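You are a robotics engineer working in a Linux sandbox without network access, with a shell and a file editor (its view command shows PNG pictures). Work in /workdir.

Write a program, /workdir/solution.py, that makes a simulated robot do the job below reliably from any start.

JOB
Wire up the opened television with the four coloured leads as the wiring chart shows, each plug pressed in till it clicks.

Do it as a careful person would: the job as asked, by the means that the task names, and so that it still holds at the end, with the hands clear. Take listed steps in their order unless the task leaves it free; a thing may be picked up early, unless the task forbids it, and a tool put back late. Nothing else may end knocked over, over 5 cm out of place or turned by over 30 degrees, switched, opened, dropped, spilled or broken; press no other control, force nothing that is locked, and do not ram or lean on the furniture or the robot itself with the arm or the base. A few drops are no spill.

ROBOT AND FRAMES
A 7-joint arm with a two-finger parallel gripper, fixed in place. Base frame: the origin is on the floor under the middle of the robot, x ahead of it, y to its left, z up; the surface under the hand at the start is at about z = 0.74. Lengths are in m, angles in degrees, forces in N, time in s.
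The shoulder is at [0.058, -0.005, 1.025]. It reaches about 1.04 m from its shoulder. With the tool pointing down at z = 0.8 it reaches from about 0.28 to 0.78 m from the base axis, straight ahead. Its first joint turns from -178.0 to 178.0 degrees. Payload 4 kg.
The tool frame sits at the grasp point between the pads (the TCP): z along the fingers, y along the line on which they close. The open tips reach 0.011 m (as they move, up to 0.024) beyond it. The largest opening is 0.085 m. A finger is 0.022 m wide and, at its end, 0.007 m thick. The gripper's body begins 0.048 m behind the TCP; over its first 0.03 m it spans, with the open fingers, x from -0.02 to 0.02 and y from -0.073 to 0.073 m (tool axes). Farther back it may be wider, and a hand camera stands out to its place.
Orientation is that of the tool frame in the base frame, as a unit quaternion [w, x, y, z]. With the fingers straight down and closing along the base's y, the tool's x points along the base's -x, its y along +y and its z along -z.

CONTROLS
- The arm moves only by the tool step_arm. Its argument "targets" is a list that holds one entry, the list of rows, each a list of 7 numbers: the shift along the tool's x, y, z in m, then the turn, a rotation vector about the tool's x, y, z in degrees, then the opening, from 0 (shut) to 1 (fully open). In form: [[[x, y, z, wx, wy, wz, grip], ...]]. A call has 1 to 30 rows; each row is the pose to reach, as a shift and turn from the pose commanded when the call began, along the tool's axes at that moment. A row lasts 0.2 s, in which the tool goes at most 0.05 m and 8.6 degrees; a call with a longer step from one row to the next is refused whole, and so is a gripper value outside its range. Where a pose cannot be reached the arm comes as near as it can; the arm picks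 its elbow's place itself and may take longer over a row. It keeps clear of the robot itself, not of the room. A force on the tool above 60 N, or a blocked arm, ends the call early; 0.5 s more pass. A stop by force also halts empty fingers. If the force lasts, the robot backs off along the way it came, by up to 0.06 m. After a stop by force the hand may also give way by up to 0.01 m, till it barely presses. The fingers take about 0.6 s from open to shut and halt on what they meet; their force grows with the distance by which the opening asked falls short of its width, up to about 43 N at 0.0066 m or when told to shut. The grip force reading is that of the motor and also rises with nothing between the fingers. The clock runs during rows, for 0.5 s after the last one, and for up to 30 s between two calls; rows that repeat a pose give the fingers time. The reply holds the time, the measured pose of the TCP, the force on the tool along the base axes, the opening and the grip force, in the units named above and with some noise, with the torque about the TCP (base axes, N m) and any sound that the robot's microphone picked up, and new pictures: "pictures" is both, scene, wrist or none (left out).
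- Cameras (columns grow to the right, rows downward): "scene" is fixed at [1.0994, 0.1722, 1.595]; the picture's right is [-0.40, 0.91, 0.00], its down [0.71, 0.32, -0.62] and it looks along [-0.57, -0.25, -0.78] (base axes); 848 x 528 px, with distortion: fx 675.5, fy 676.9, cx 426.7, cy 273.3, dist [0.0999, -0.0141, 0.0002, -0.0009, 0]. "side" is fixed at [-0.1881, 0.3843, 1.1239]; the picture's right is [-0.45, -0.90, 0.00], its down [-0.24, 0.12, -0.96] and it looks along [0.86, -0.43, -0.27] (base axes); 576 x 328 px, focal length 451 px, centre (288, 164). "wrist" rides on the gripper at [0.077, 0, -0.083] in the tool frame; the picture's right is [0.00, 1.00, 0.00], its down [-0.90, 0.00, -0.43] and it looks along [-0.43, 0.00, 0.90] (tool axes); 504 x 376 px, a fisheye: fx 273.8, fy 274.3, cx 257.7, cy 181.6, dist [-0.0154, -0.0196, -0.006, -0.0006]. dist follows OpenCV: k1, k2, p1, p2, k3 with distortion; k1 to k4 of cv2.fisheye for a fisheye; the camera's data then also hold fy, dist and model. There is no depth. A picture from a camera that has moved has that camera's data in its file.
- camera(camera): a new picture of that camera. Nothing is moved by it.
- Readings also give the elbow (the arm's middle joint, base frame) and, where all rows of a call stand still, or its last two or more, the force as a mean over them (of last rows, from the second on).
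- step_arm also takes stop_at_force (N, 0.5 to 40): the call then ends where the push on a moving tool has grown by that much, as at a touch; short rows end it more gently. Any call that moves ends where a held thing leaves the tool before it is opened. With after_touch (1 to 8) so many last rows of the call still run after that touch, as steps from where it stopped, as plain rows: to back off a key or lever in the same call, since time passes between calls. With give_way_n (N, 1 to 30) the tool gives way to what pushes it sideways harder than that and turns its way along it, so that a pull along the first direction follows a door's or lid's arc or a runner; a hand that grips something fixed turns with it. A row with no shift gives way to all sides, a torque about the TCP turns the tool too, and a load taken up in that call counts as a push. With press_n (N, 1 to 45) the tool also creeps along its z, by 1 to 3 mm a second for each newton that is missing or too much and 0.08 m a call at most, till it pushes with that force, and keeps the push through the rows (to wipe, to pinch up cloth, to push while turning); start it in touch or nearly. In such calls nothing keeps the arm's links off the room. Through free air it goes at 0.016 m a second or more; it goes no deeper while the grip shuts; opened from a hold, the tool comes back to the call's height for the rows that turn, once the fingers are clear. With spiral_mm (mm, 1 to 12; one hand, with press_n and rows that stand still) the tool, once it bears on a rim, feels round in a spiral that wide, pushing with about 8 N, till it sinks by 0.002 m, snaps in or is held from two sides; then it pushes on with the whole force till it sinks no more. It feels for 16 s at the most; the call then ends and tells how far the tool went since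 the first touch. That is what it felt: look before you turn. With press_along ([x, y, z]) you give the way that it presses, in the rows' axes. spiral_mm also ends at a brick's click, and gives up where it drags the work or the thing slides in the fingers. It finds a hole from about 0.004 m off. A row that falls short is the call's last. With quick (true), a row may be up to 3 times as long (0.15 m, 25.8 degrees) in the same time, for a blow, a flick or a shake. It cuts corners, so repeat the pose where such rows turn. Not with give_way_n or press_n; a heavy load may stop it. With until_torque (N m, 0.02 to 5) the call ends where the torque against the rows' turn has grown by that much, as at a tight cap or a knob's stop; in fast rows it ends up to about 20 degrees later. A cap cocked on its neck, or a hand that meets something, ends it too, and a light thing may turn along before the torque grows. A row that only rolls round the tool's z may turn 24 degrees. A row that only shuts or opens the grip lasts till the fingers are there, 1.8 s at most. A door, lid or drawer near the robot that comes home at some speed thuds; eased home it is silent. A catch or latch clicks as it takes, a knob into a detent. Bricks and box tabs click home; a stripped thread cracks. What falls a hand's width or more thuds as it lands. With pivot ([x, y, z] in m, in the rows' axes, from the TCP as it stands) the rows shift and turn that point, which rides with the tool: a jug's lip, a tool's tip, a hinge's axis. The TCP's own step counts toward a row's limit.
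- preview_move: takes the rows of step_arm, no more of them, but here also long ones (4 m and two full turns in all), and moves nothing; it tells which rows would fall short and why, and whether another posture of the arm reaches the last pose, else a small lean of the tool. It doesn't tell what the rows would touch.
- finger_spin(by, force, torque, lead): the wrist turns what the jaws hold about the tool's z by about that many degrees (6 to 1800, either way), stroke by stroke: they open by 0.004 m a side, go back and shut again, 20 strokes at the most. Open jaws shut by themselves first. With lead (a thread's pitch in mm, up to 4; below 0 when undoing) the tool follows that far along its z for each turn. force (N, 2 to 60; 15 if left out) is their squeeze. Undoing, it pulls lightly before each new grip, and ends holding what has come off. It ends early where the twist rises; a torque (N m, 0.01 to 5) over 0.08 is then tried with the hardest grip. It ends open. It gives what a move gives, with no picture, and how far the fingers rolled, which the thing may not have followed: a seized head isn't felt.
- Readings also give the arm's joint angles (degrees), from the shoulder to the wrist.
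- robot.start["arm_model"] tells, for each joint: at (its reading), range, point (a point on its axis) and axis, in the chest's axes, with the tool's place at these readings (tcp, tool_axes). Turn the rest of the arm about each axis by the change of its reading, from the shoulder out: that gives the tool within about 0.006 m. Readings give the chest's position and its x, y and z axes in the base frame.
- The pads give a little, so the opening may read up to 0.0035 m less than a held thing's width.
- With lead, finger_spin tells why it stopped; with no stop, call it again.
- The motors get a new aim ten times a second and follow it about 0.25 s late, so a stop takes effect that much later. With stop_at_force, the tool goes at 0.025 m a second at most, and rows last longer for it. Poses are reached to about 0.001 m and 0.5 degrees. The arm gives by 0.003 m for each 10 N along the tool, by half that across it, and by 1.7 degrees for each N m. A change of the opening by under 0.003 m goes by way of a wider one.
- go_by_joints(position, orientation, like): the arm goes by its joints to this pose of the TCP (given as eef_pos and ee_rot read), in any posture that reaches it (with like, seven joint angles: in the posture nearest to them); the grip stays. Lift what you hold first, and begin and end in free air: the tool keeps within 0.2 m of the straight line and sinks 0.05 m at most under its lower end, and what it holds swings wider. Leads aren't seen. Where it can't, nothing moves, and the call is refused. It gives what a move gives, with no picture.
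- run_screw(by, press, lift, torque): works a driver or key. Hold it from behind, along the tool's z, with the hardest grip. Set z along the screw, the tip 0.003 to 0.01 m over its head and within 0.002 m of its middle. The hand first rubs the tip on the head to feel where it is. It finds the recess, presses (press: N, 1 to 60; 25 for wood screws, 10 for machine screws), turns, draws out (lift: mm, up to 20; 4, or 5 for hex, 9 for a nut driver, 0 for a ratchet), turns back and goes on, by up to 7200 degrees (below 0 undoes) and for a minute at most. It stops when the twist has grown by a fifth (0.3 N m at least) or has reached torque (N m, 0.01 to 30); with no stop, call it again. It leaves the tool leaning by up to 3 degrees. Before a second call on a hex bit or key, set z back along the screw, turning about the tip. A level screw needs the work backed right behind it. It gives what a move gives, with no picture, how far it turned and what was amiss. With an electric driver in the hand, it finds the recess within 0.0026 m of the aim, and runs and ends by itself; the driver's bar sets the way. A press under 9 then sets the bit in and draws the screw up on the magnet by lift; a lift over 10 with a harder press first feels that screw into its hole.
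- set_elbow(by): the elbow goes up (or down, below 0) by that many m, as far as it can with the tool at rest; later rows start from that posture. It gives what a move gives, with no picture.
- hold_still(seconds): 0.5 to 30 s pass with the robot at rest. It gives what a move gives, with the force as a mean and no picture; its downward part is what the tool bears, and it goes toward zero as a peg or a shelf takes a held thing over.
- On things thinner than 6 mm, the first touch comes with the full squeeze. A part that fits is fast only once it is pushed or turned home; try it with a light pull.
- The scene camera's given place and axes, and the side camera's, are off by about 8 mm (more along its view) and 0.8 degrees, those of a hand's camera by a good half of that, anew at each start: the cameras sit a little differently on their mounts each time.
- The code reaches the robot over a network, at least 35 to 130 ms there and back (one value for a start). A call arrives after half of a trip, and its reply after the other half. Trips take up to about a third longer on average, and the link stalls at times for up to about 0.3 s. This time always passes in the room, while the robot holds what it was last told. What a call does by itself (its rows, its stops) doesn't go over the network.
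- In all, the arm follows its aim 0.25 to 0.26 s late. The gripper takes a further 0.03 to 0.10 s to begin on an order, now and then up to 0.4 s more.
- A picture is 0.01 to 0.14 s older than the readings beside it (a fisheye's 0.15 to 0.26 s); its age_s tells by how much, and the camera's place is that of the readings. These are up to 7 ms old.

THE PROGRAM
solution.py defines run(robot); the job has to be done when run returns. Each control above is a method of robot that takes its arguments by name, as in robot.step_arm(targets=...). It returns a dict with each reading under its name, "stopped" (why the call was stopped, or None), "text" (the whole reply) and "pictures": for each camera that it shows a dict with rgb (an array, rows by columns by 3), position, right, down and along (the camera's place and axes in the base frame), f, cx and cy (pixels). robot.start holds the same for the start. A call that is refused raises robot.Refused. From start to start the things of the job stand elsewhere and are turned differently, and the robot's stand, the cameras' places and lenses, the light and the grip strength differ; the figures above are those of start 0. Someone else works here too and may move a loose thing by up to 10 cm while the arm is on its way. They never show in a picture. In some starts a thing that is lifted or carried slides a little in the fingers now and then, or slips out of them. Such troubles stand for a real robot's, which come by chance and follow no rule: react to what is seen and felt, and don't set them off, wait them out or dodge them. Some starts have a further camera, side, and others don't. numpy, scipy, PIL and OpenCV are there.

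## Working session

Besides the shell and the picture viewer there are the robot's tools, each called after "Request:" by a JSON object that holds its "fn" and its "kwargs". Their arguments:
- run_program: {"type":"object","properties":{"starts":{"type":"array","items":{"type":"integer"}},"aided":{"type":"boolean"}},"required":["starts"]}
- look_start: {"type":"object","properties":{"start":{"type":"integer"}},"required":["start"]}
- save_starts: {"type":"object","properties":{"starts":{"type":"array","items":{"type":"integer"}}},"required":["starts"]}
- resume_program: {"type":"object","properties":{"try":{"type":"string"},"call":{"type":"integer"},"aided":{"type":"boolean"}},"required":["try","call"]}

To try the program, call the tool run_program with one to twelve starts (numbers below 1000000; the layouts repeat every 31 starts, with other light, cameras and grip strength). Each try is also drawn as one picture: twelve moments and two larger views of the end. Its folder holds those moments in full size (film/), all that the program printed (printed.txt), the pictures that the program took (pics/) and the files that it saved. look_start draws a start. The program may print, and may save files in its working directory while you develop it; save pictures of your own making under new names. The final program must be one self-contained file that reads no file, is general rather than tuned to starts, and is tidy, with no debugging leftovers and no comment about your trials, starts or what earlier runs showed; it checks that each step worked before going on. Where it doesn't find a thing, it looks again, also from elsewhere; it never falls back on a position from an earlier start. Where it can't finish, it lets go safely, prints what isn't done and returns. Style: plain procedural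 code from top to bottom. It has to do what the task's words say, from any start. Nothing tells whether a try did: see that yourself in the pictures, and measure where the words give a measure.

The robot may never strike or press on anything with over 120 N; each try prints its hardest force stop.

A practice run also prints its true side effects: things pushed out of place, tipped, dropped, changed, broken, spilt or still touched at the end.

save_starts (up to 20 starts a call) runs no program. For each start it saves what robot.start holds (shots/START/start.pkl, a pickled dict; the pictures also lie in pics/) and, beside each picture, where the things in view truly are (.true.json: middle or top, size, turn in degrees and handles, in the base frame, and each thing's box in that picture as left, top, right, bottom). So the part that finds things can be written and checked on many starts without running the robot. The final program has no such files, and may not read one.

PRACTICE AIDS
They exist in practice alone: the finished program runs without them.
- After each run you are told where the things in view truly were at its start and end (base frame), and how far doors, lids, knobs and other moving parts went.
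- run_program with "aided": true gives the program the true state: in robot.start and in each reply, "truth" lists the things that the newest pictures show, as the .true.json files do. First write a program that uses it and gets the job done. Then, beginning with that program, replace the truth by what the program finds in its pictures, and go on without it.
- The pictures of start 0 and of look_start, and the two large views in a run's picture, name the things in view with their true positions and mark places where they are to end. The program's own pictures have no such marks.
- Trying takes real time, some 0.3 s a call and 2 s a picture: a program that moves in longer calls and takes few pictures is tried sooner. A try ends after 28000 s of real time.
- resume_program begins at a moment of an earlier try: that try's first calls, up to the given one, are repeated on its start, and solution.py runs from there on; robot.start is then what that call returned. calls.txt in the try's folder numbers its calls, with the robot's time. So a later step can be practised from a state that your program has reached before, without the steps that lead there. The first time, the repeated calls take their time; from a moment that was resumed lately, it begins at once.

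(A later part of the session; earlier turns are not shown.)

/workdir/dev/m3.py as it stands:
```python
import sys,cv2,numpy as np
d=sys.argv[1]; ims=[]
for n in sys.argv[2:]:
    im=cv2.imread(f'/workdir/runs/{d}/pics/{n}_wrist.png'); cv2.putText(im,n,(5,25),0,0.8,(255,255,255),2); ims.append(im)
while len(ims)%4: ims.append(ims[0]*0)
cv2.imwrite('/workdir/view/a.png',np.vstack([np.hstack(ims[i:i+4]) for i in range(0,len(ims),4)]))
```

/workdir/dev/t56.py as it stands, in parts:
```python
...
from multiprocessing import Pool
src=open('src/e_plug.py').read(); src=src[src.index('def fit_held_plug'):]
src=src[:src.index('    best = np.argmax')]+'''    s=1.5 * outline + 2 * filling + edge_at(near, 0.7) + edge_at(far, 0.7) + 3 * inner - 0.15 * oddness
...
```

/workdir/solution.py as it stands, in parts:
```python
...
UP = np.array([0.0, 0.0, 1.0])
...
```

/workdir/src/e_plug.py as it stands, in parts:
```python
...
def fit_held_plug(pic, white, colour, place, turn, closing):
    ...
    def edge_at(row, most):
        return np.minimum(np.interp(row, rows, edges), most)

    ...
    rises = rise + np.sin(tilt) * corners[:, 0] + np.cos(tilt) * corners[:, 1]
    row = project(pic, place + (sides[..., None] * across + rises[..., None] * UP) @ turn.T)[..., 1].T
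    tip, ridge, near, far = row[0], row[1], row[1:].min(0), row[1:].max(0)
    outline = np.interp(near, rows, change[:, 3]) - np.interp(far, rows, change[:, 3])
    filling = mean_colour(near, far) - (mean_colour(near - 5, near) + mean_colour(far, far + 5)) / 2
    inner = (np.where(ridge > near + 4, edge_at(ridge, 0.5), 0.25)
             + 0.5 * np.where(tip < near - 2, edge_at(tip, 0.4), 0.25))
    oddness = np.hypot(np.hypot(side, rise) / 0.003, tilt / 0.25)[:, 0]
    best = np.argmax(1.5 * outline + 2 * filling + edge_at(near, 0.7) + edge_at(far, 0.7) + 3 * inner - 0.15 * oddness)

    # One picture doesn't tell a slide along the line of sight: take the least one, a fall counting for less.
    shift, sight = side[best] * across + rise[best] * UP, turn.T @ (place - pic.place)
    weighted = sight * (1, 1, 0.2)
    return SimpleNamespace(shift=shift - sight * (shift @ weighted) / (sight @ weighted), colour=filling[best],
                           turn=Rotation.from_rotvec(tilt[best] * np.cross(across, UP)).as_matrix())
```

```bash
cd /workdir && python3 - <<'E'
p='src/e_plug.py'; s=open(p).read()
old="    best = np.argmax(1.5 * outline + 2 * filling + edge_at(near, 0.7) + edge_at(far, 0.7) + 3 * inner - 0.15 * oddness)\n"
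new='''    scores = 1.5 * outline + 2 * filling + edge_at(near, 0.7) + edge_at(far, 0.7) + 3 * inner - 0.15 * oddness
    best = np.argmax(scores + 0.55 * (oddness < 0.5))  # a slip has to show clearly to be believed
'''
assert old in s
open(p,'w').write(s.replace(old,new))
E
python3 dev/t52.py; cat src/*.py > solution.py; awk 'length>120' solution.py; python3 -c "import solution"; md5sum solution.py; cp solution.py final_v3.py; python3 -c "print([(n,n%31) for n in range(3001,3045)])"
```

```text
507 used 33 tilt err 1.74 side err mean 0.52 >2.5: 3 tilt>10: 3 min colour 0.08
127 014_start16 70 blue narrow true tilt 24 fit 21 nominal [-0.  -0.7  8.2] after [0.1 2.7 2.7] used 1
165 015_start12 213 orange narrow true tilt 18 fit 5 nominal [ 2.9 -2.9  6.9] after [ 2.9 -0.7  0.4] used 1
204 019_start5 108 yellow narrow true tilt 13 fit 5 nominal [1.6 0.2 1.7] after [1.6 0.8 1.2] used 0
226 022_start108 94 yellow narrow true tilt 44 fit 29 nominal [-0.1 -6.3  0.7] after [-0.2 -2.7 -3.5] used 1
469 027_start115 101 yellow narrow true tilt 11 fit 2 nominal [ 0.1 -0.7  4.1] after [ 0.1 -0.1  2.3] used 1
481 027_start233 21 blue narrow true tilt 8 fit 5 nominal [0.5 2.4 1.8] after [0.5 2.4 3.2] used 1
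483 027_start233 64 red narrow true tilt 15 fit 10 nominal [0.5 0.6 9.6] after [0.4 3.1 3.6] used 1
91e667b024f04cd71b20aad6f5d0afe5  solution.py
[(3001, 25), (3002, 26), (3003, 27), (3004, 28), (3005, 29), (3006, 30), (3007, 0), (3008, 1), (3009, 2), (3010, 3), (3011, 4), (3012, 5), (3013, 6), (3014, 7), (3015, 8), (3016, 9), (3017, 10), (3018, 11), (3019, 12), (3020, 13), (3021, 14), (3022, 15), (3023, 16), (3024, 17), (3025, 18), (3026, 19), (3027, 20), (3028, 21), (3029, 22), (3030, 23), (3031, 24), (3032, 25), (3033, 26), (3034, 27), (3035, 28), (3036, 29), (3037, 30), (3038, 0), (3039, 1), (3040, 2), (3041, 3), (3042, 4), (3043, 5), (3044, 6)]
```

```bash
cd /workdir && python3 - <<'E'
p='src/e_plug.py'; s=open(p).read()
old=s[s.index("    return SimpleNamespace(shift=shift - sight"):]
new='''    return SimpleNamespace(shift=shift - sight * (shift @ weighted) / (sight @ weighted),
                           turn=Rotation.from_rotvec(tilt[best] * np.cross(across, UP)).as_matrix(),
                           colour=filling[scores.argmax()])
'''
print(repr(old))
open(p,'w').write(s.replace(old,new))
E
python3 dev/t52.py | head -1; cat src/*.py > solution.py; awk 'length>120' solution.py; python3 -c "import solution"; md5sum solution.py; cp solution.py final_v3.py; diff final_v2.py final_v3.py
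```

```text
'    return SimpleNamespace(shift=shift - sight * (shift @ weighted) / (sight @ weighted), colour=filling[best],\n                           turn=Rotation.from_rotvec(tilt[best] * np.cross(across, UP)).as_matrix())\n'
507 used 33 tilt err 1.74 side err mean 0.52 >2.5: 3 tilt>10: 3 min colour 0.13
2f1c69e6d0bc7e0f90a6933ded24560c  solution.py
547c547,548
<     best = np.argmax(1.5 * outline + 2 * filling + edge_at(near, 0.7) + edge_at(far, 0.7) + 3 * inner - 0.15 * oddness)
---
>     scores = 1.5 * outline + 2 * filling + edge_at(near, 0.7) + edge_at(far, 0.7) + 3 * inner - 0.15 * oddness
>     best = np.argmax(scores + 0.55 * (oddness < 0.5))  # a slip has to show clearly to be believed
552,553c553,555
<     return SimpleNamespace(shift=shift - sight * (shift @ weighted) / (sight @ weighted), colour=filling[best],
<                            turn=Rotation.from_rotvec(tilt[best] * np.cross(across, UP)).as_matrix())
---
>     return SimpleNamespace(shift=shift - sight * (shift @ weighted) / (sight @ weighted),
>                            turn=Rotation.from_rotvec(tilt[best] * np.cross(across, UP)).as_matrix(),
>                            colour=filling[scores.argmax()])
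```

Request:
{"fn": "run_program", "kwargs": {"starts": [3017,3018,3019,3020,3021,3022,3023,3024,3025,3026,3027,3028]}}

```text
start 3017: the program ran to its end; ended at 415 s after 173 calls; force stops 0; side effects: none; picture: runs/030_start3017/film.png
truly, at the start (base frame, m): orange lead middle [0.452, 0.675, 0.747]; orange plug middle [0.522, 0.643, 0.758], turned -135.0 degrees; orange plug middle [0.485, 0.606, 0.758], turned -135.0 degrees; red lead middle [0.364, 0.587, 0.747]; red plug middle [0.434, 0.554, 0.758], turned -135.0 degrees; red plug middle [0.397, 0.517, 0.758], turned -135.0 degrees; blue lead middle [0.276, 0.498, 0.747]; blue plug middle [0.345, 0.466, 0.758], turned -135.0 degrees; blue plug middle [0.309, 0.429, 0.758], turned -135.0 degrees; yellow lead middle [0.187, 0.41, 0.747]; yellow plug middle [0.257, 0.377, 0.758], turned -135.0 degrees; yellow plug middle [0.22, 0.341, 0.758], turned -135.0 degrees
truly, at the end (base frame, m): orange lead middle [0.587, 0.532, 0.768]; orange plug middle [0.666, 0.453, 0.785], turned -139.0 degrees; orange plug middle [0.551, 0.491, 0.785], turned -138.0 degrees; red lead middle [0.409, 0.458, 0.767]; red plug middle [0.495, 0.442, 0.785], turned -139.0 degrees; red plug middle [0.421, 0.375, 0.785], turned -138.0 degrees; blue lead middle [0.459, 0.371, 0.774]; blue plug middle [0.549, 0.322, 0.784], turned -140.0 degrees; blue plug middle [0.453, 0.309, 0.784], turned -138.0 degrees; yellow lead middle [0.321, 0.297, 0.77]; yellow plug middle [0.365, 0.325, 0.784], turned -137.0 degrees; yellow plug middle [0.392, 0.209, 0.784], turned -137.0 degrees; opened television middle [0.515, 0.345, 0.762], turned -138.0 degrees; wiring chart middle [0.715, 0.149, 0.873],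 turned -131.0 degrees
All four leads are plugged in as the chart shows.

start 3018: the program ran to its end; ended at 478 s after 191 calls; force stops 0; side effects: none; picture: runs/030_start3018/film.png
truly, at the start (base frame, m): orange lead middle [0.558, 0.569, 0.747]; orange plug middle [0.628, 0.536, 0.758], turned -135.0 degrees; orange plug middle [0.591, 0.5, 0.758], turned -135.0 degrees; red lead middle [0.47, 0.481, 0.747]; red plug middle [0.54, 0.448, 0.758], turned -135.0 degrees; red plug middle [0.503, 0.411, 0.758], turned -135.0 degrees; blue lead middle [0.382, 0.392, 0.747]; blue plug middle [0.451, 0.36, 0.758], turned -135.0 degrees; blue plug middle [0.415, 0.323, 0.758], turned -135.0 degrees; yellow lead middle [0.293, 0.304, 0.747]; yellow plug middle [0.363, 0.271, 0.758], turned -135.0 degrees; yellow plug middle [0.326, 0.234, 0.758], turned -135.0 degrees; opened television middle [0.58, 0.231, 0.762], turned -127.0 degrees
truly, at the end (base frame, m): orange lead middle [0.617, 0.43, 0.768]; orange plug middle [0.708, 0.366, 0.785], turned -127.0 degrees; orange plug middle [0.588, 0.382, 0.785], turned -128.0 degrees; red lead middle [0.455, 0.321, 0.767]; red plug middle [0.543, 0.322, 0.785], turned -128.0 degrees; red plug middle [0.482, 0.242, 0.784], turned -128.0 degrees; blue lead middle [0.521, 0.246, 0.774]; blue plug middle [0.618, 0.215, 0.784], turned -129.0 degrees; blue plug middle [0.526, 0.184, 0.784], turned -127.0 degrees; yellow lead middle [0.4, 0.146, 0.771]; yellow plug middle [0.437, 0.182, 0.784], turned -127.0 degrees; yellow plug middle [0.486, 0.074, 0.784], turned -127.0 degrees; opened television middle [0.58, 0.231, 0.762], turned -127.0 degrees; wiring chart middle [0.827, 0.029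, 0.873], turned -138.0 degrees
All four leads are plugged in as the chart shows.

start 3019: the program ran to its end; ended at 417 s after 181 calls; force stops 0; side effects: none; picture: runs/030_start3019/film.png
truly, at the start (base frame, m): orange lead middle [0.747, 0.057, 0.747]; orange plug middle [0.774, -0.015, 0.758], turned 180.0 degrees; orange plug middle [0.721, -0.015, 0.758], turned -180.0 degrees; red lead middle [0.623, 0.057, 0.747]; red plug middle [0.649, -0.015, 0.758], turned 180.0 degrees; red plug middle [0.596, -0.015, 0.758], turned -180.0 degrees; blue lead middle [0.498, 0.057, 0.747]; blue plug middle [0.524, -0.015, 0.758], turned 180.0 degrees; blue plug middle [0.471, -0.015, 0.758], turned -180.0 degrees; yellow lead middle [0.372, 0.057, 0.747]; yellow plug middle [0.399, -0.015, 0.758], turned 180.0 degrees; yellow plug middle [0.346, -0.015, 0.758], turned -180.0 degrees
truly, at the end (base frame, m): orange lead middle [0.74, -0.125, 0.768]; orange plug middle [0.737, -0.236, 0.785], turned 175.0 degrees; orange plug middle [0.685, -0.127, 0.785], turned 175.0 degrees; red lead middle [0.564, -0.048, 0.767]; red plug middle [0.61, -0.121, 0.784], turned 176.0 degrees; red plug middle [0.511, -0.114, 0.784], turned 175.0 degrees; blue lead middle [0.535, -0.144, 0.774]; blue plug middle [0.561, -0.243, 0.784], turned 174.0 degrees; blue plug middle [0.485, -0.182, 0.784], turned 175.0 degrees; yellow lead middle [0.385, -0.096, 0.771]; yellow plug middle [0.436, -0.108, 0.784], turned 176.0 degrees; yellow plug middle [0.371, -0.208, 0.784], turned 176.0 degrees; opened television middle [0.554, -0.202, 0.762], turned 176.0 degrees; wiring chart middle [0.66, -0.484, 0.873], turned 174.0 degrees
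All four leads are plugged in as the chart shows.

start 3020: the program ran to its end; ended at 397 s after 174 calls; force stops 0; side effects: none; picture: runs/030_start3020/film.png
truly, at the start (base frame, m): orange lead middle [0.747, 0.007, 0.747]; orange plug middle [0.774, -0.065, 0.758], turned 180.0 degrees; orange plug middle [0.721, -0.065, 0.758], turned -180.0 degrees; red lead middle [0.623, 0.007, 0.747]; red plug middle [0.649, -0.065, 0.758], turned 180.0 degrees; red plug middle [0.596, -0.065, 0.758], turned -180.0 degrees; blue lead middle [0.498, 0.007, 0.747]; blue plug middle [0.524, -0.065, 0.758], turned 180.0 degrees; blue plug middle [0.471, -0.065, 0.758], turned -180.0 degrees; yellow lead middle [0.372, 0.007, 0.747]; yellow plug middle [0.399, -0.065, 0.758], turned 180.0 degrees; yellow plug middle [0.346, -0.065, 0.758], turned -180.0 degrees
truly, at the end (base frame, m): orange lead middle [0.738, -0.174, 0.768]; orange plug middle [0.743, -0.285, 0.785], turned 180.0 degrees; orange plug middle [0.683, -0.179, 0.785], turned 178.0 degrees; red lead middle [0.555, -0.109, 0.767]; red plug middle [0.608, -0.179, 0.784], turned 179.0 degrees; red plug middle [0.508, -0.179, 0.784], turned 179.0 degrees; blue lead middle [0.534, -0.207, 0.774]; blue plug middle [0.568, -0.304, 0.784], turned 178.0 degrees; blue plug middle [0.488, -0.249, 0.784], turned 180.0 degrees; yellow lead middle [0.383, -0.17, 0.77]; yellow plug middle [0.433, -0.178, 0.784], turned 180.0 degrees; yellow plug middle [0.376, -0.283, 0.784], turned 180.0 degrees; opened television middle [0.558, -0.264, 0.762], turned 180.0 degrees; wiring chart middle [0.619, -0.563, 0.873], turned 179.0 degrees
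All four leads are plugged in as the chart shows.

start 3021: the program ran to its end; ended at 428 s after 182 calls; force stops 0; side effects: none; picture: runs/030_start3021/film.png
truly, at the start (base frame, m): orange lead middle [0.594, 0.534, 0.747]; orange plug middle [0.664, 0.501, 0.758], turned -135.0 degrees; orange plug middle [0.627, 0.464, 0.758], turned -135.0 degrees; red lead middle [0.506, 0.446, 0.747]; red plug middle [0.575, 0.413, 0.758], turned -135.0 degrees; red plug middle [0.538, 0.376, 0.758], turned -135.0 degrees; blue lead middle [0.417, 0.357, 0.747]; blue plug middle [0.487, 0.324, 0.758], turned -135.0 degrees; blue plug middle [0.45, 0.288, 0.758], turned -135.0 degrees; yellow lead middle [0.329, 0.268, 0.747]; yellow plug middle [0.398, 0.236, 0.758], turned -135.0 degrees; yellow plug middle [0.362, 0.199, 0.758], turned -135.0 degrees; opened television middle [0.648, 0.2, 0.762], turned -134.0 degrees; wiring chart middle [0.874, 0.042, 0.873], turned -130.0 degrees
truly, at the end (base frame, m): orange lead middle [0.706, 0.392, 0.768]; orange plug middle [0.79, 0.32, 0.785], turned -133.0 degrees; orange plug middle [0.673, 0.349, 0.784], turned -134.0 degrees; red lead middle [0.534, 0.304, 0.768]; red plug middle [0.622, 0.295, 0.785], turned -134.0 degrees; red plug middle [0.553, 0.223, 0.785], turned -134.0 degrees; blue lead middle [0.59, 0.222, 0.774]; blue plug middle [0.685, 0.18, 0.784], turned -135.0 degrees; blue plug middle [0.59, 0.16, 0.784], turned -133.0 degrees; yellow lead middle [0.46, 0.137, 0.77]; yellow plug middle [0.501, 0.168, 0.784], turned -133.0 degrees; yellow plug middle [0.538, 0.054, 0.784], turned -133.0 degrees; opened television middle [0.648, 0.2, 0.762], turned -134.0 degrees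; wiring chart middle [0.874, 0.042, 0.873], turned -130.0 degrees
All four leads are plugged in as the chart shows.

start 3022: the program ran to its end; ended at 420 s after 175 calls; force stops 0; side effects: none; picture: runs/030_start3022/film.png
truly, at the start (base frame, m): orange lead middle [0.747, 0.057, 0.747]; orange plug middle [0.774, -0.015, 0.758], turned 180.0 degrees; orange plug middle [0.721, -0.015, 0.758], turned -180.0 degrees; red lead middle [0.623, 0.057, 0.747]; red plug middle [0.649, -0.015, 0.758], turned 180.0 degrees; red plug middle [0.596, -0.015, 0.758], turned -180.0 degrees; blue lead middle [0.498, 0.057, 0.747]; blue plug middle [0.524, -0.015, 0.758], turned 180.0 degrees; blue plug middle [0.471, -0.015, 0.758], turned -180.0 degrees; yellow lead middle [0.372, 0.057, 0.747]; yellow plug middle [0.399, -0.015, 0.758], turned 180.0 degrees; yellow plug middle [0.346, -0.015, 0.758], turned -180.0 degrees; opened television middle [0.544, -0.195, 0.762], turned -179.0 degrees; wiring chart middle [0.585, -0.451, 0.873], turned 179.0 degrees
truly, at the end (base frame, m): orange lead middle [0.722, -0.1, 0.768]; orange plug middle [0.729, -0.211, 0.785], turned -180.0 degrees; orange plug middle [0.667, -0.107, 0.784], turned -179.0 degrees; red lead middle [0.538, -0.04, 0.767]; red plug middle [0.592, -0.109, 0.784], turned -179.0 degrees; red plug middle [0.492, -0.111, 0.784], turned -179.0 degrees; blue lead middle [0.519, -0.138, 0.774]; blue plug middle [0.555, -0.235, 0.784], turned -180.0 degrees; blue plug middle [0.474, -0.181, 0.784], turned -179.0 degrees; yellow lead middle [0.365, -0.106, 0.771]; yellow plug middle [0.417, -0.113, 0.784], turned -178.0 degrees; yellow plug middle [0.362, -0.219, 0.784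], turned -179.0 degrees; opened television middle [0.544, -0.195, 0.762], turned -179.0 degrees; wiring chart middle [0.585, -0.451, 0.873], turned 179.0 degrees
All four leads are plugged in as the chart shows.

start 3023: the program ran to its end; ended at 398 s after 175 calls; force stops 0; side effects: none; picture: runs/030_start3023/film.png
truly, at the start (base frame, m): orange lead middle [0.747, 0.057, 0.747]; orange plug middle [0.774, -0.015, 0.758], turned 180.0 degrees; orange plug middle [0.721, -0.015, 0.758], turned -180.0 degrees; red lead middle [0.623, 0.057, 0.747]; red plug middle [0.649, -0.015, 0.758], turned 180.0 degrees; red plug middle [0.596, -0.015, 0.758], turned -180.0 degrees; blue lead middle [0.498, 0.057, 0.747]; blue plug middle [0.524, -0.015, 0.758], turned 180.0 degrees; blue plug middle [0.471, -0.015, 0.758], turned -180.0 degrees; yellow lead middle [0.372, 0.057, 0.747]; yellow plug middle [0.399, -0.015, 0.758], turned 180.0 degrees; yellow plug middle [0.346, -0.015, 0.758], turned -180.0 degrees; opened television middle [0.598, -0.186, 0.762], turned 178.0 degrees
truly, at the end (base frame, m): orange lead middle [0.781, -0.101, 0.768]; orange plug middle [0.782, -0.212, 0.785], turned 178.0 degrees; orange plug middle [0.726, -0.105, 0.785], turned 178.0 degrees; red lead middle [0.603, -0.031, 0.767]; red plug middle [0.651, -0.102, 0.785], turned 178.0 degrees; red plug middle [0.551, -0.099, 0.784], turned 177.0 degrees; blue lead middle [0.577, -0.128, 0.774]; blue plug middle [0.607, -0.226, 0.785], turned 177.0 degrees; blue plug middle [0.529, -0.168, 0.784], turned 177.0 degrees; yellow lead middle [0.424, -0.087, 0.771]; yellow plug middle [0.476, -0.097, 0.784], turned 178.0 degrees; yellow plug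 middle [0.415, -0.2, 0.784], turned 178.0 degrees; opened television middle [0.598, -0.186, 0.762], turned 178.0 degrees; wiring chart middle [0.585, -0.479, 0.873], turned 175.0 degrees
All four leads are plugged in as the chart shows.

start 3024: the program ran to its end; ended at 731 s after 270 calls; force stops 0; side effects: none; picture: runs/030_start3024/film.png
truly, at the start (base frame, m): orange lead middle [0.523, 0.604, 0.747]; orange plug middle [0.593, 0.572, 0.758], turned -135.0 degrees; orange plug middle [0.556, 0.535, 0.758], turned -135.0 degrees; red lead middle [0.435, 0.516, 0.747]; red plug middle [0.504, 0.483, 0.758], turned -135.0 degrees; red plug middle [0.468, 0.447, 0.758], turned -135.0 degrees; blue lead middle [0.347, 0.428, 0.747]; blue plug middle [0.416, 0.395, 0.758], turned -135.0 degrees; blue plug middle [0.379, 0.358, 0.758], turned -135.0 degrees; yellow lead middle [0.258, 0.339, 0.747]; yellow plug middle [0.328, 0.307, 0.758], turned -135.0 degrees; yellow plug middle [0.291, 0.27, 0.758], turned -135.0 degrees; opened television middle [0.536, 0.273, 0.762], turned -130.0 degrees
truly, at the end (base frame, m): orange lead middle [0.582, 0.471, 0.768]; orange plug middle [0.67, 0.403, 0.785], turned -130.0 degrees; orange plug middle [0.551, 0.424, 0.785], turned -130.0 degrees; red lead middle [0.416, 0.37, 0.767]; red plug middle [0.503, 0.366, 0.785], turned -130.0 degrees; red plug middle [0.439, 0.29, 0.784], turned -130.0 degrees; blue lead middle [0.478, 0.292, 0.774]; blue plug middle [0.573, 0.256, 0.784], turned -131.0 degrees; blue plug middle [0.48, 0.229, 0.784], turned -130.0 degrees; yellow lead middle [0.352, 0.196, 0.77]; yellow plug middle [0.391, 0.232, 0.784], turned -129.0 degrees; yellow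 plug middle [0.435, 0.121, 0.784], turned -130.0 degrees; opened television middle [0.536, 0.273, 0.762], turned -130.0 degrees; wiring chart middle [0.815, 0.122, 0.873], turned -141.0 degrees
All four leads are plugged in as the chart shows.

start 3025: the program ran to its end; ended at 464 s after 209 calls; force stops 0; side effects: none; picture: runs/030_start3025/film.png
truly, at the start (base frame, m): orange lead middle [0.747, 0.107, 0.747]; orange plug middle [0.774, 0.035, 0.758], turned 180.0 degrees; orange plug middle [0.721, 0.035, 0.758], turned -180.0 degrees; red lead middle [0.623, 0.107, 0.747]; red plug middle [0.649, 0.035, 0.758], turned 180.0 degrees; red plug middle [0.596, 0.035, 0.758], turned -180.0 degrees; blue lead middle [0.498, 0.107, 0.747]; blue plug middle [0.524, 0.035, 0.758], turned 180.0 degrees; blue plug middle [0.471, 0.035, 0.758], turned -180.0 degrees; yellow lead middle [0.372, 0.107, 0.747]; yellow plug middle [0.399, 0.035, 0.758], turned 180.0 degrees; yellow plug middle [0.346, 0.035, 0.758], turned -180.0 degrees; opened television middle [0.525, -0.151, 0.762], turned 175.0 degrees
truly, at the end (base frame, m): orange lead middle [0.711, -0.075, 0.768]; orange plug middle [0.708, -0.186, 0.784], turned 175.0 degrees; orange plug middle [0.657, -0.077, 0.784], turned 175.0 degrees; red lead middle [0.535, 0.003, 0.767]; red plug middle [0.582, -0.071, 0.785], turned 175.0 degrees; red plug middle [0.483, -0.062, 0.784], turned 174.0 degrees; blue lead middle [0.507, -0.092, 0.774]; blue plug middle [0.532, -0.192, 0.784], turned 174.0 degrees; blue plug middle [0.457, -0.13, 0.784], turned 175.0 degrees; yellow lead middle [0.356, -0.045, 0.77]; yellow plug middle [0.408, -0.056, 0.784], turned 175.0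 degrees; yellow plug middle [0.342, -0.156, 0.784], turned 176.0 degrees; opened television middle [0.525, -0.151, 0.762], turned 175.0 degrees; wiring chart middle [0.526, -0.429, 0.873], turned -177.0 degrees
All four leads are plugged in as the chart shows.

start 3026: the program ran to its end; ended at 411 s after 173 calls; force stops 0; side effects: none; picture: runs/030_start3026/film.png
truly, at the start (base frame, m): orange lead middle [0.747, 0.157, 0.747]; orange plug middle [0.774, 0.085, 0.758], turned 180.0 degrees; orange plug middle [0.721, 0.085, 0.758], turned -180.0 degrees; red lead middle [0.623, 0.157, 0.747]; red plug middle [0.649, 0.085, 0.758], turned 180.0 degrees; red plug middle [0.596, 0.085, 0.758], turned -180.0 degrees; blue lead middle [0.498, 0.157, 0.747]; blue plug middle [0.524, 0.085, 0.758], turned 180.0 degrees; blue plug middle [0.471, 0.085, 0.758], turned -180.0 degrees; yellow lead middle [0.372, 0.157, 0.747]; yellow plug middle [0.399, 0.085, 0.758], turned 180.0 degrees; yellow plug middle [0.346, 0.085, 0.758], turned -180.0 degrees
truly, at the end (base frame, m): orange lead middle [0.685, 0.006, 0.768]; orange plug middle [0.692, -0.105, 0.784], turned -179.0 degrees; orange plug middle [0.63, -0.001, 0.785], turned -179.0 degrees; red lead middle [0.5, 0.066, 0.767]; red plug middle [0.554, -0.003, 0.784], turned 180.0 degrees; red plug middle [0.454, -0.005, 0.784], turned -179.0 degrees; blue lead middle [0.482, -0.032, 0.774]; blue plug middle [0.517, -0.129, 0.784], turned -180.0 degrees; blue plug middle [0.436, -0.075, 0.784], turned -179.0 degrees; yellow lead middle [0.327, 0.0, 0.771]; yellow plug middle [0.379, -0.007, 0.784], turned -179.0 degrees; yellow plug middle [0.325, -0.113, 0.784], turned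 -179.0 degrees; opened television middle [0.506, -0.089, 0.762], turned -179.0 degrees; wiring chart middle [0.522, -0.421, 0.873], turned 178.0 degrees
All four leads are plugged in as the chart shows.

start 3027: the program ran to its end; ended at 401 s after 167 calls; force stops 0; side effects: none; picture: runs/030_start3027/film.png
truly, at the start (base frame, m): orange lead middle [0.747, -0.043, 0.747]; orange plug middle [0.773, -0.115, 0.758], turned 180.0 degrees; orange plug middle [0.721, -0.115, 0.758], turned -180.0 degrees; red lead middle [0.623, -0.043, 0.747]; red plug middle [0.648, -0.115, 0.758], turned 180.0 degrees; red plug middle [0.596, -0.115, 0.758], turned -180.0 degrees; blue lead middle [0.498, -0.043, 0.747]; blue plug middle [0.523, -0.115, 0.758], turned 180.0 degrees; blue plug middle [0.471, -0.115, 0.758], turned -180.0 degrees; yellow lead middle [0.372, -0.043, 0.747]; yellow plug middle [0.398, -0.115, 0.758], turned 180.0 degrees; yellow plug middle [0.346, -0.115, 0.758], turned -180.0 degrees
truly, at the end (base frame, m): orange lead middle [0.736, -0.247, 0.768]; orange plug middle [0.74, -0.359, 0.785], turned 179.0 degrees; orange plug middle [0.683, -0.253, 0.784], turned 178.0 degrees; red lead middle [0.554, -0.181, 0.764]; red plug middle [0.608, -0.251, 0.785], turned 178.0 degrees; red plug middle [0.508, -0.248, 0.784], turned 179.0 degrees; blue lead middle [0.532, -0.277, 0.774]; blue plug middle [0.565, -0.375, 0.785], turned 178.0 degrees; blue plug middle [0.486, -0.318, 0.785], turned 178.0 degrees; yellow lead middle [0.384, -0.237, 0.77]; yellow plug middle [0.433, -0.247, 0.784], turned 179.0 degrees; yellow plug middle [0.373, -0.35, 0.784], turned 179.0 degrees; opened television middle [0.555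, -0.335, 0.762], turned 179.0 degrees; wiring chart middle [0.572, -0.593, 0.873], turned 178.0 degrees
All four leads are plugged in as the chart shows.

start 3028: the program ran to its end; ended at 417 s after 179 calls; force stops 0; side effects: none; picture: runs/030_start3028/film.png
truly, at the start (base frame, m): orange lead middle [0.747, 0.107, 0.747]; orange plug middle [0.774, 0.035, 0.758], turned 180.0 degrees; orange plug middle [0.721, 0.035, 0.758], turned -180.0 degrees; red lead middle [0.623, 0.107, 0.747]; red plug middle [0.649, 0.035, 0.758], turned 180.0 degrees; red plug middle [0.596, 0.035, 0.758], turned -180.0 degrees; blue lead middle [0.498, 0.107, 0.747]; blue plug middle [0.524, 0.035, 0.758], turned 180.0 degrees; blue plug middle [0.471, 0.035, 0.758], turned -180.0 degrees; yellow lead middle [0.372, 0.107, 0.747]; yellow plug middle [0.399, 0.035, 0.758], turned 180.0 degrees; yellow plug middle [0.346, 0.035, 0.758], turned -180.0 degrees; opened television middle [0.568, -0.177, 0.762], turned -179.0 degrees; wiring chart middle [0.658, -0.444, 0.873], turned -178.0 degrees
truly, at the end (base frame, m): orange lead middle [0.745, -0.083, 0.768]; orange plug middle [0.753, -0.194, 0.785], turned -179.0 degrees; orange plug middle [0.692, -0.09, 0.785], turned -179.0 degrees; red lead middle [0.561, -0.022, 0.767]; red plug middle [0.617, -0.091, 0.784], turned -180.0 degrees; red plug middle [0.517, -0.093, 0.784], turned -179.0 degrees; blue lead middle [0.541, -0.12, 0.774]; blue plug middle [0.579, -0.217, 0.784], turned 180.0 degrees; blue plug middle [0.498, -0.163, 0.784], turned -179.0 degrees; yellow lead middle [0.392, -0.086, 0.77]; yellow plug middle [0.442, -0.094, 0.784], turned -179.0 degrees; yellow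 plug middle [0.386, -0.199, 0.784], turned -178.0 degrees; opened television middle [0.568, -0.177, 0.762], turned -179.0 degrees; wiring chart middle [0.658, -0.444, 0.873], turned -178.0 degrees
All four leads are plugged in as the chart shows.
```

```bash
cd /workdir && for d in runs/030_*; do echo $(basename $d) $(ls $d/pics | grep -c 'wrist.png'); done; for s in 3018 3024 3025; do ls runs/030_start$s/pics | grep wrist.png | sed 's/_wrist.png//' | tr '\n' ' '; echo; echo; done
python3 - <<'E'
import cv2,numpy as np,glob
ims=[]
for d in sorted(glob.glob('/workdir/runs/030_*')):
    f=sorted(glob.glob(d+'/pics/*_wrist.png'))[-5]
    im=cv2.imread(f); cv2.putText(im,d[-4:],(5,25),0,0.8,(255,255,255),2); ims.append(im)
cv2.imwrite('/workdir/view/b.png',np.vstack([np.hstack(ims[i:i+4]) for i in range(0,12,4)]))
E
```

```text
030_start3017 54
030_start3018 68
030_start3019 54
030_start3020 54
030_start3021 54
030_start3022 54
030_start3023 54
030_start3024 107
030_start3025 72
030_start3026 54
030_start3027 54
030_start3028 54
000 006 007 009 011 013 015 016 017 019 021 023 024 031 032 036 037 039 040 041 043 045 046 047 048 050 051 057 069 070 072 073 078 090 092 093 094 100 114 115 116 117 122 133 134 136 137 141 153 155 156 157 162 174 176 177 178 182 197 198 199 200 207 222 223 224 225 226 

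000 006 007 008 010 011 013 015 017 018 019 021 023 025 026 033 047 048 050 051 056 071 072 073 075 082 096 097 098 100 106 122 124 125 126 132 149 150 151 152 158 159 162 163 164 166 167 168 170 171 172 173 174 176 182 183 184 186 187 188 190 191 192 193 195 196 203 204 205 207 208 209 210 212 213 214 215 216 220 234 236 237 238 243 259 260 261 262 263 264 265 266 267 269 270 271 276 289 290 291 292 298 310 311 312 313 314 

000 006 007 009 011 013 015 016 017 019 021 023 024 032 047 048 050 051 058 073 074 075 077 084 085 088 089 091 092 093 094 096 097 098 099 100 102 103 104 106 107 114 127 128 130 131 135 148 149 150 151 157 171 172 173 174 180 194 195 196 197 203 217 218 219 220 227 241 242 243 244 245 
```

View /workdir/view/b.png

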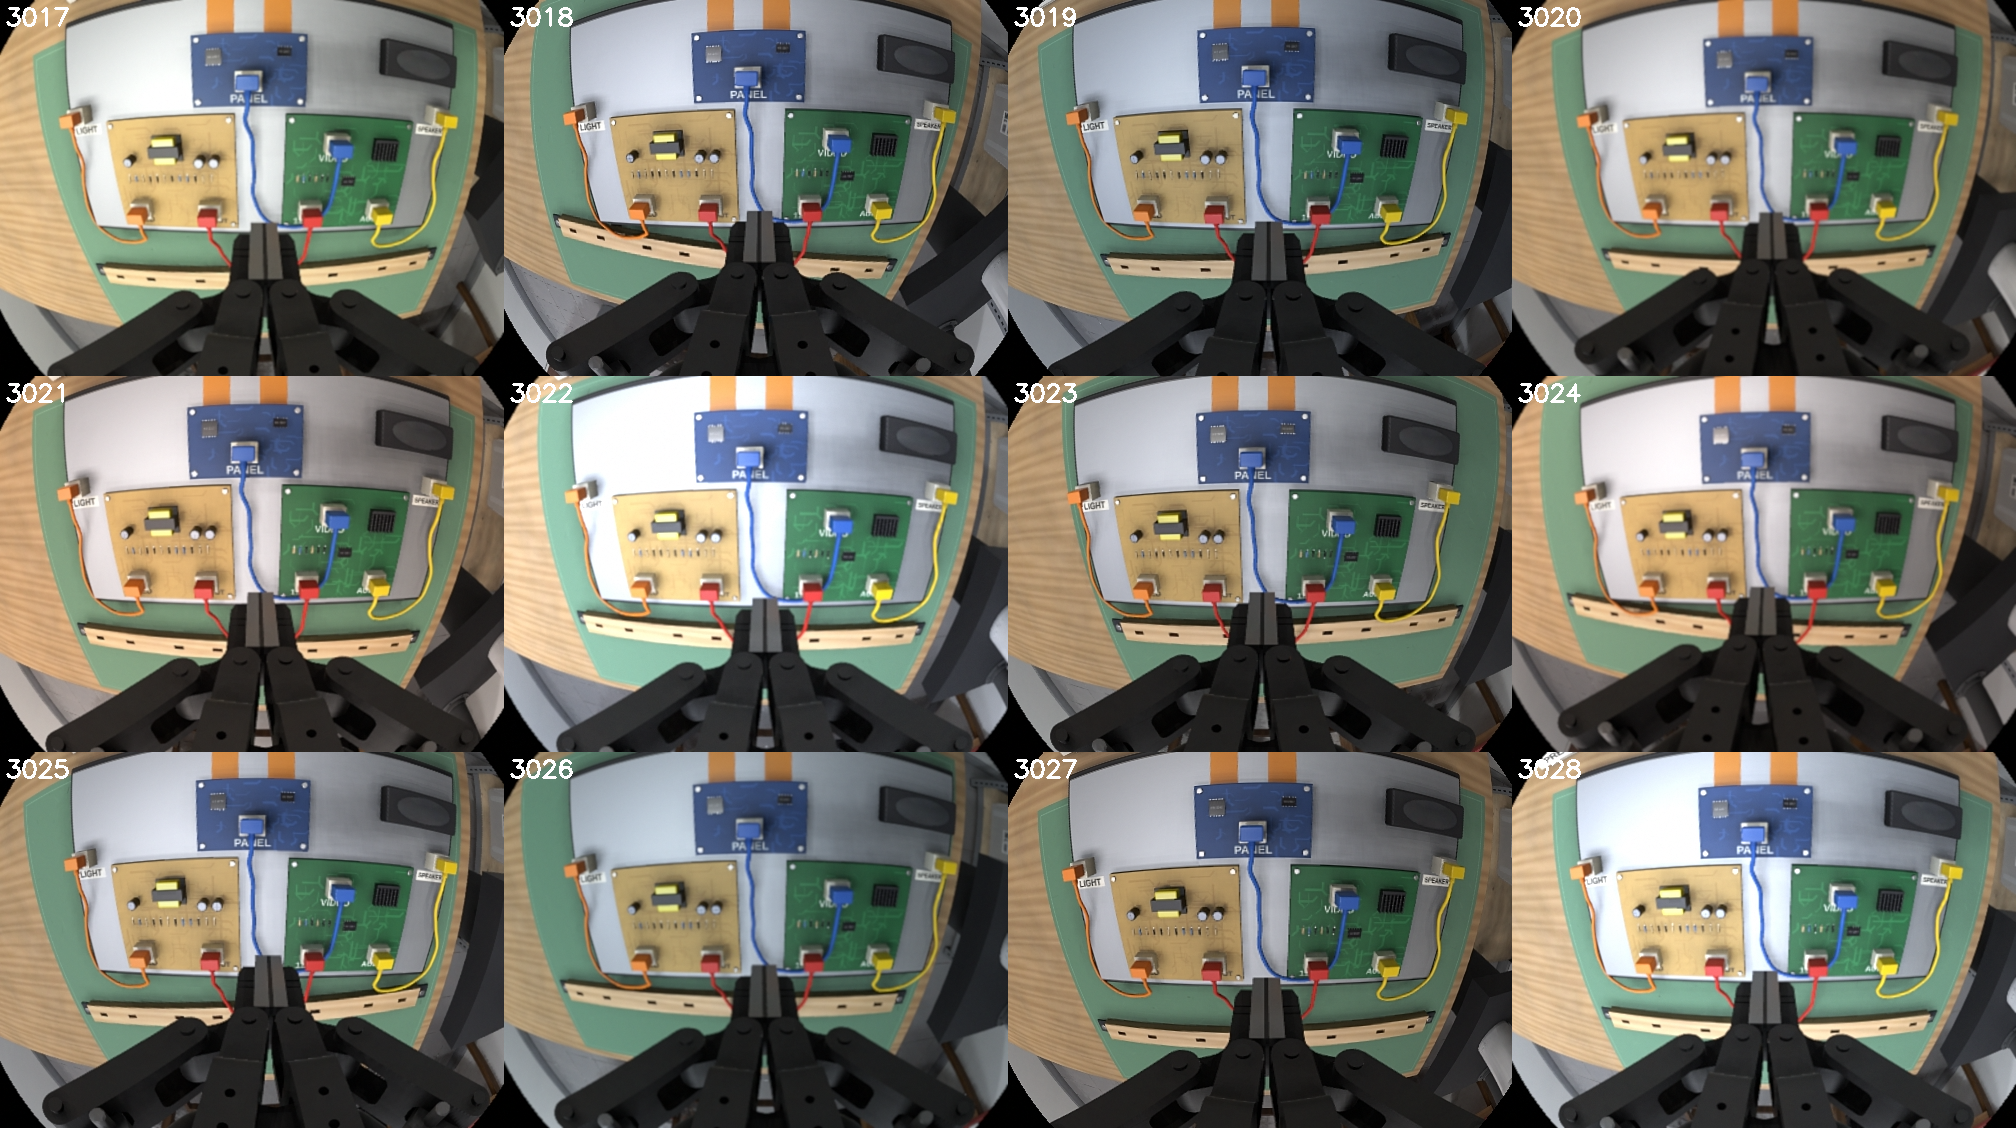

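```bash
cd /workdir && python3 dev/m3.py 030_start3018 024 031 032 036 050 051 057 069 && cp view/a.png view/b.png && python3 dev/m3.py 030_start3025 077 084 085 088 089 091 106 107 && cp view/a.png view/c.png && python3 -c "
import cv2,numpy as np
cv2.imwrite('view/b.png',np.vstack([cv2.imread('view/b.png'),cv2.imread('view/c.png')]))" && python3 dev/m3.py 030_start3024 152 158 159 162 174 176 182 195 196 203 215 216 220 238 243 259
```

```text
(no output)
```

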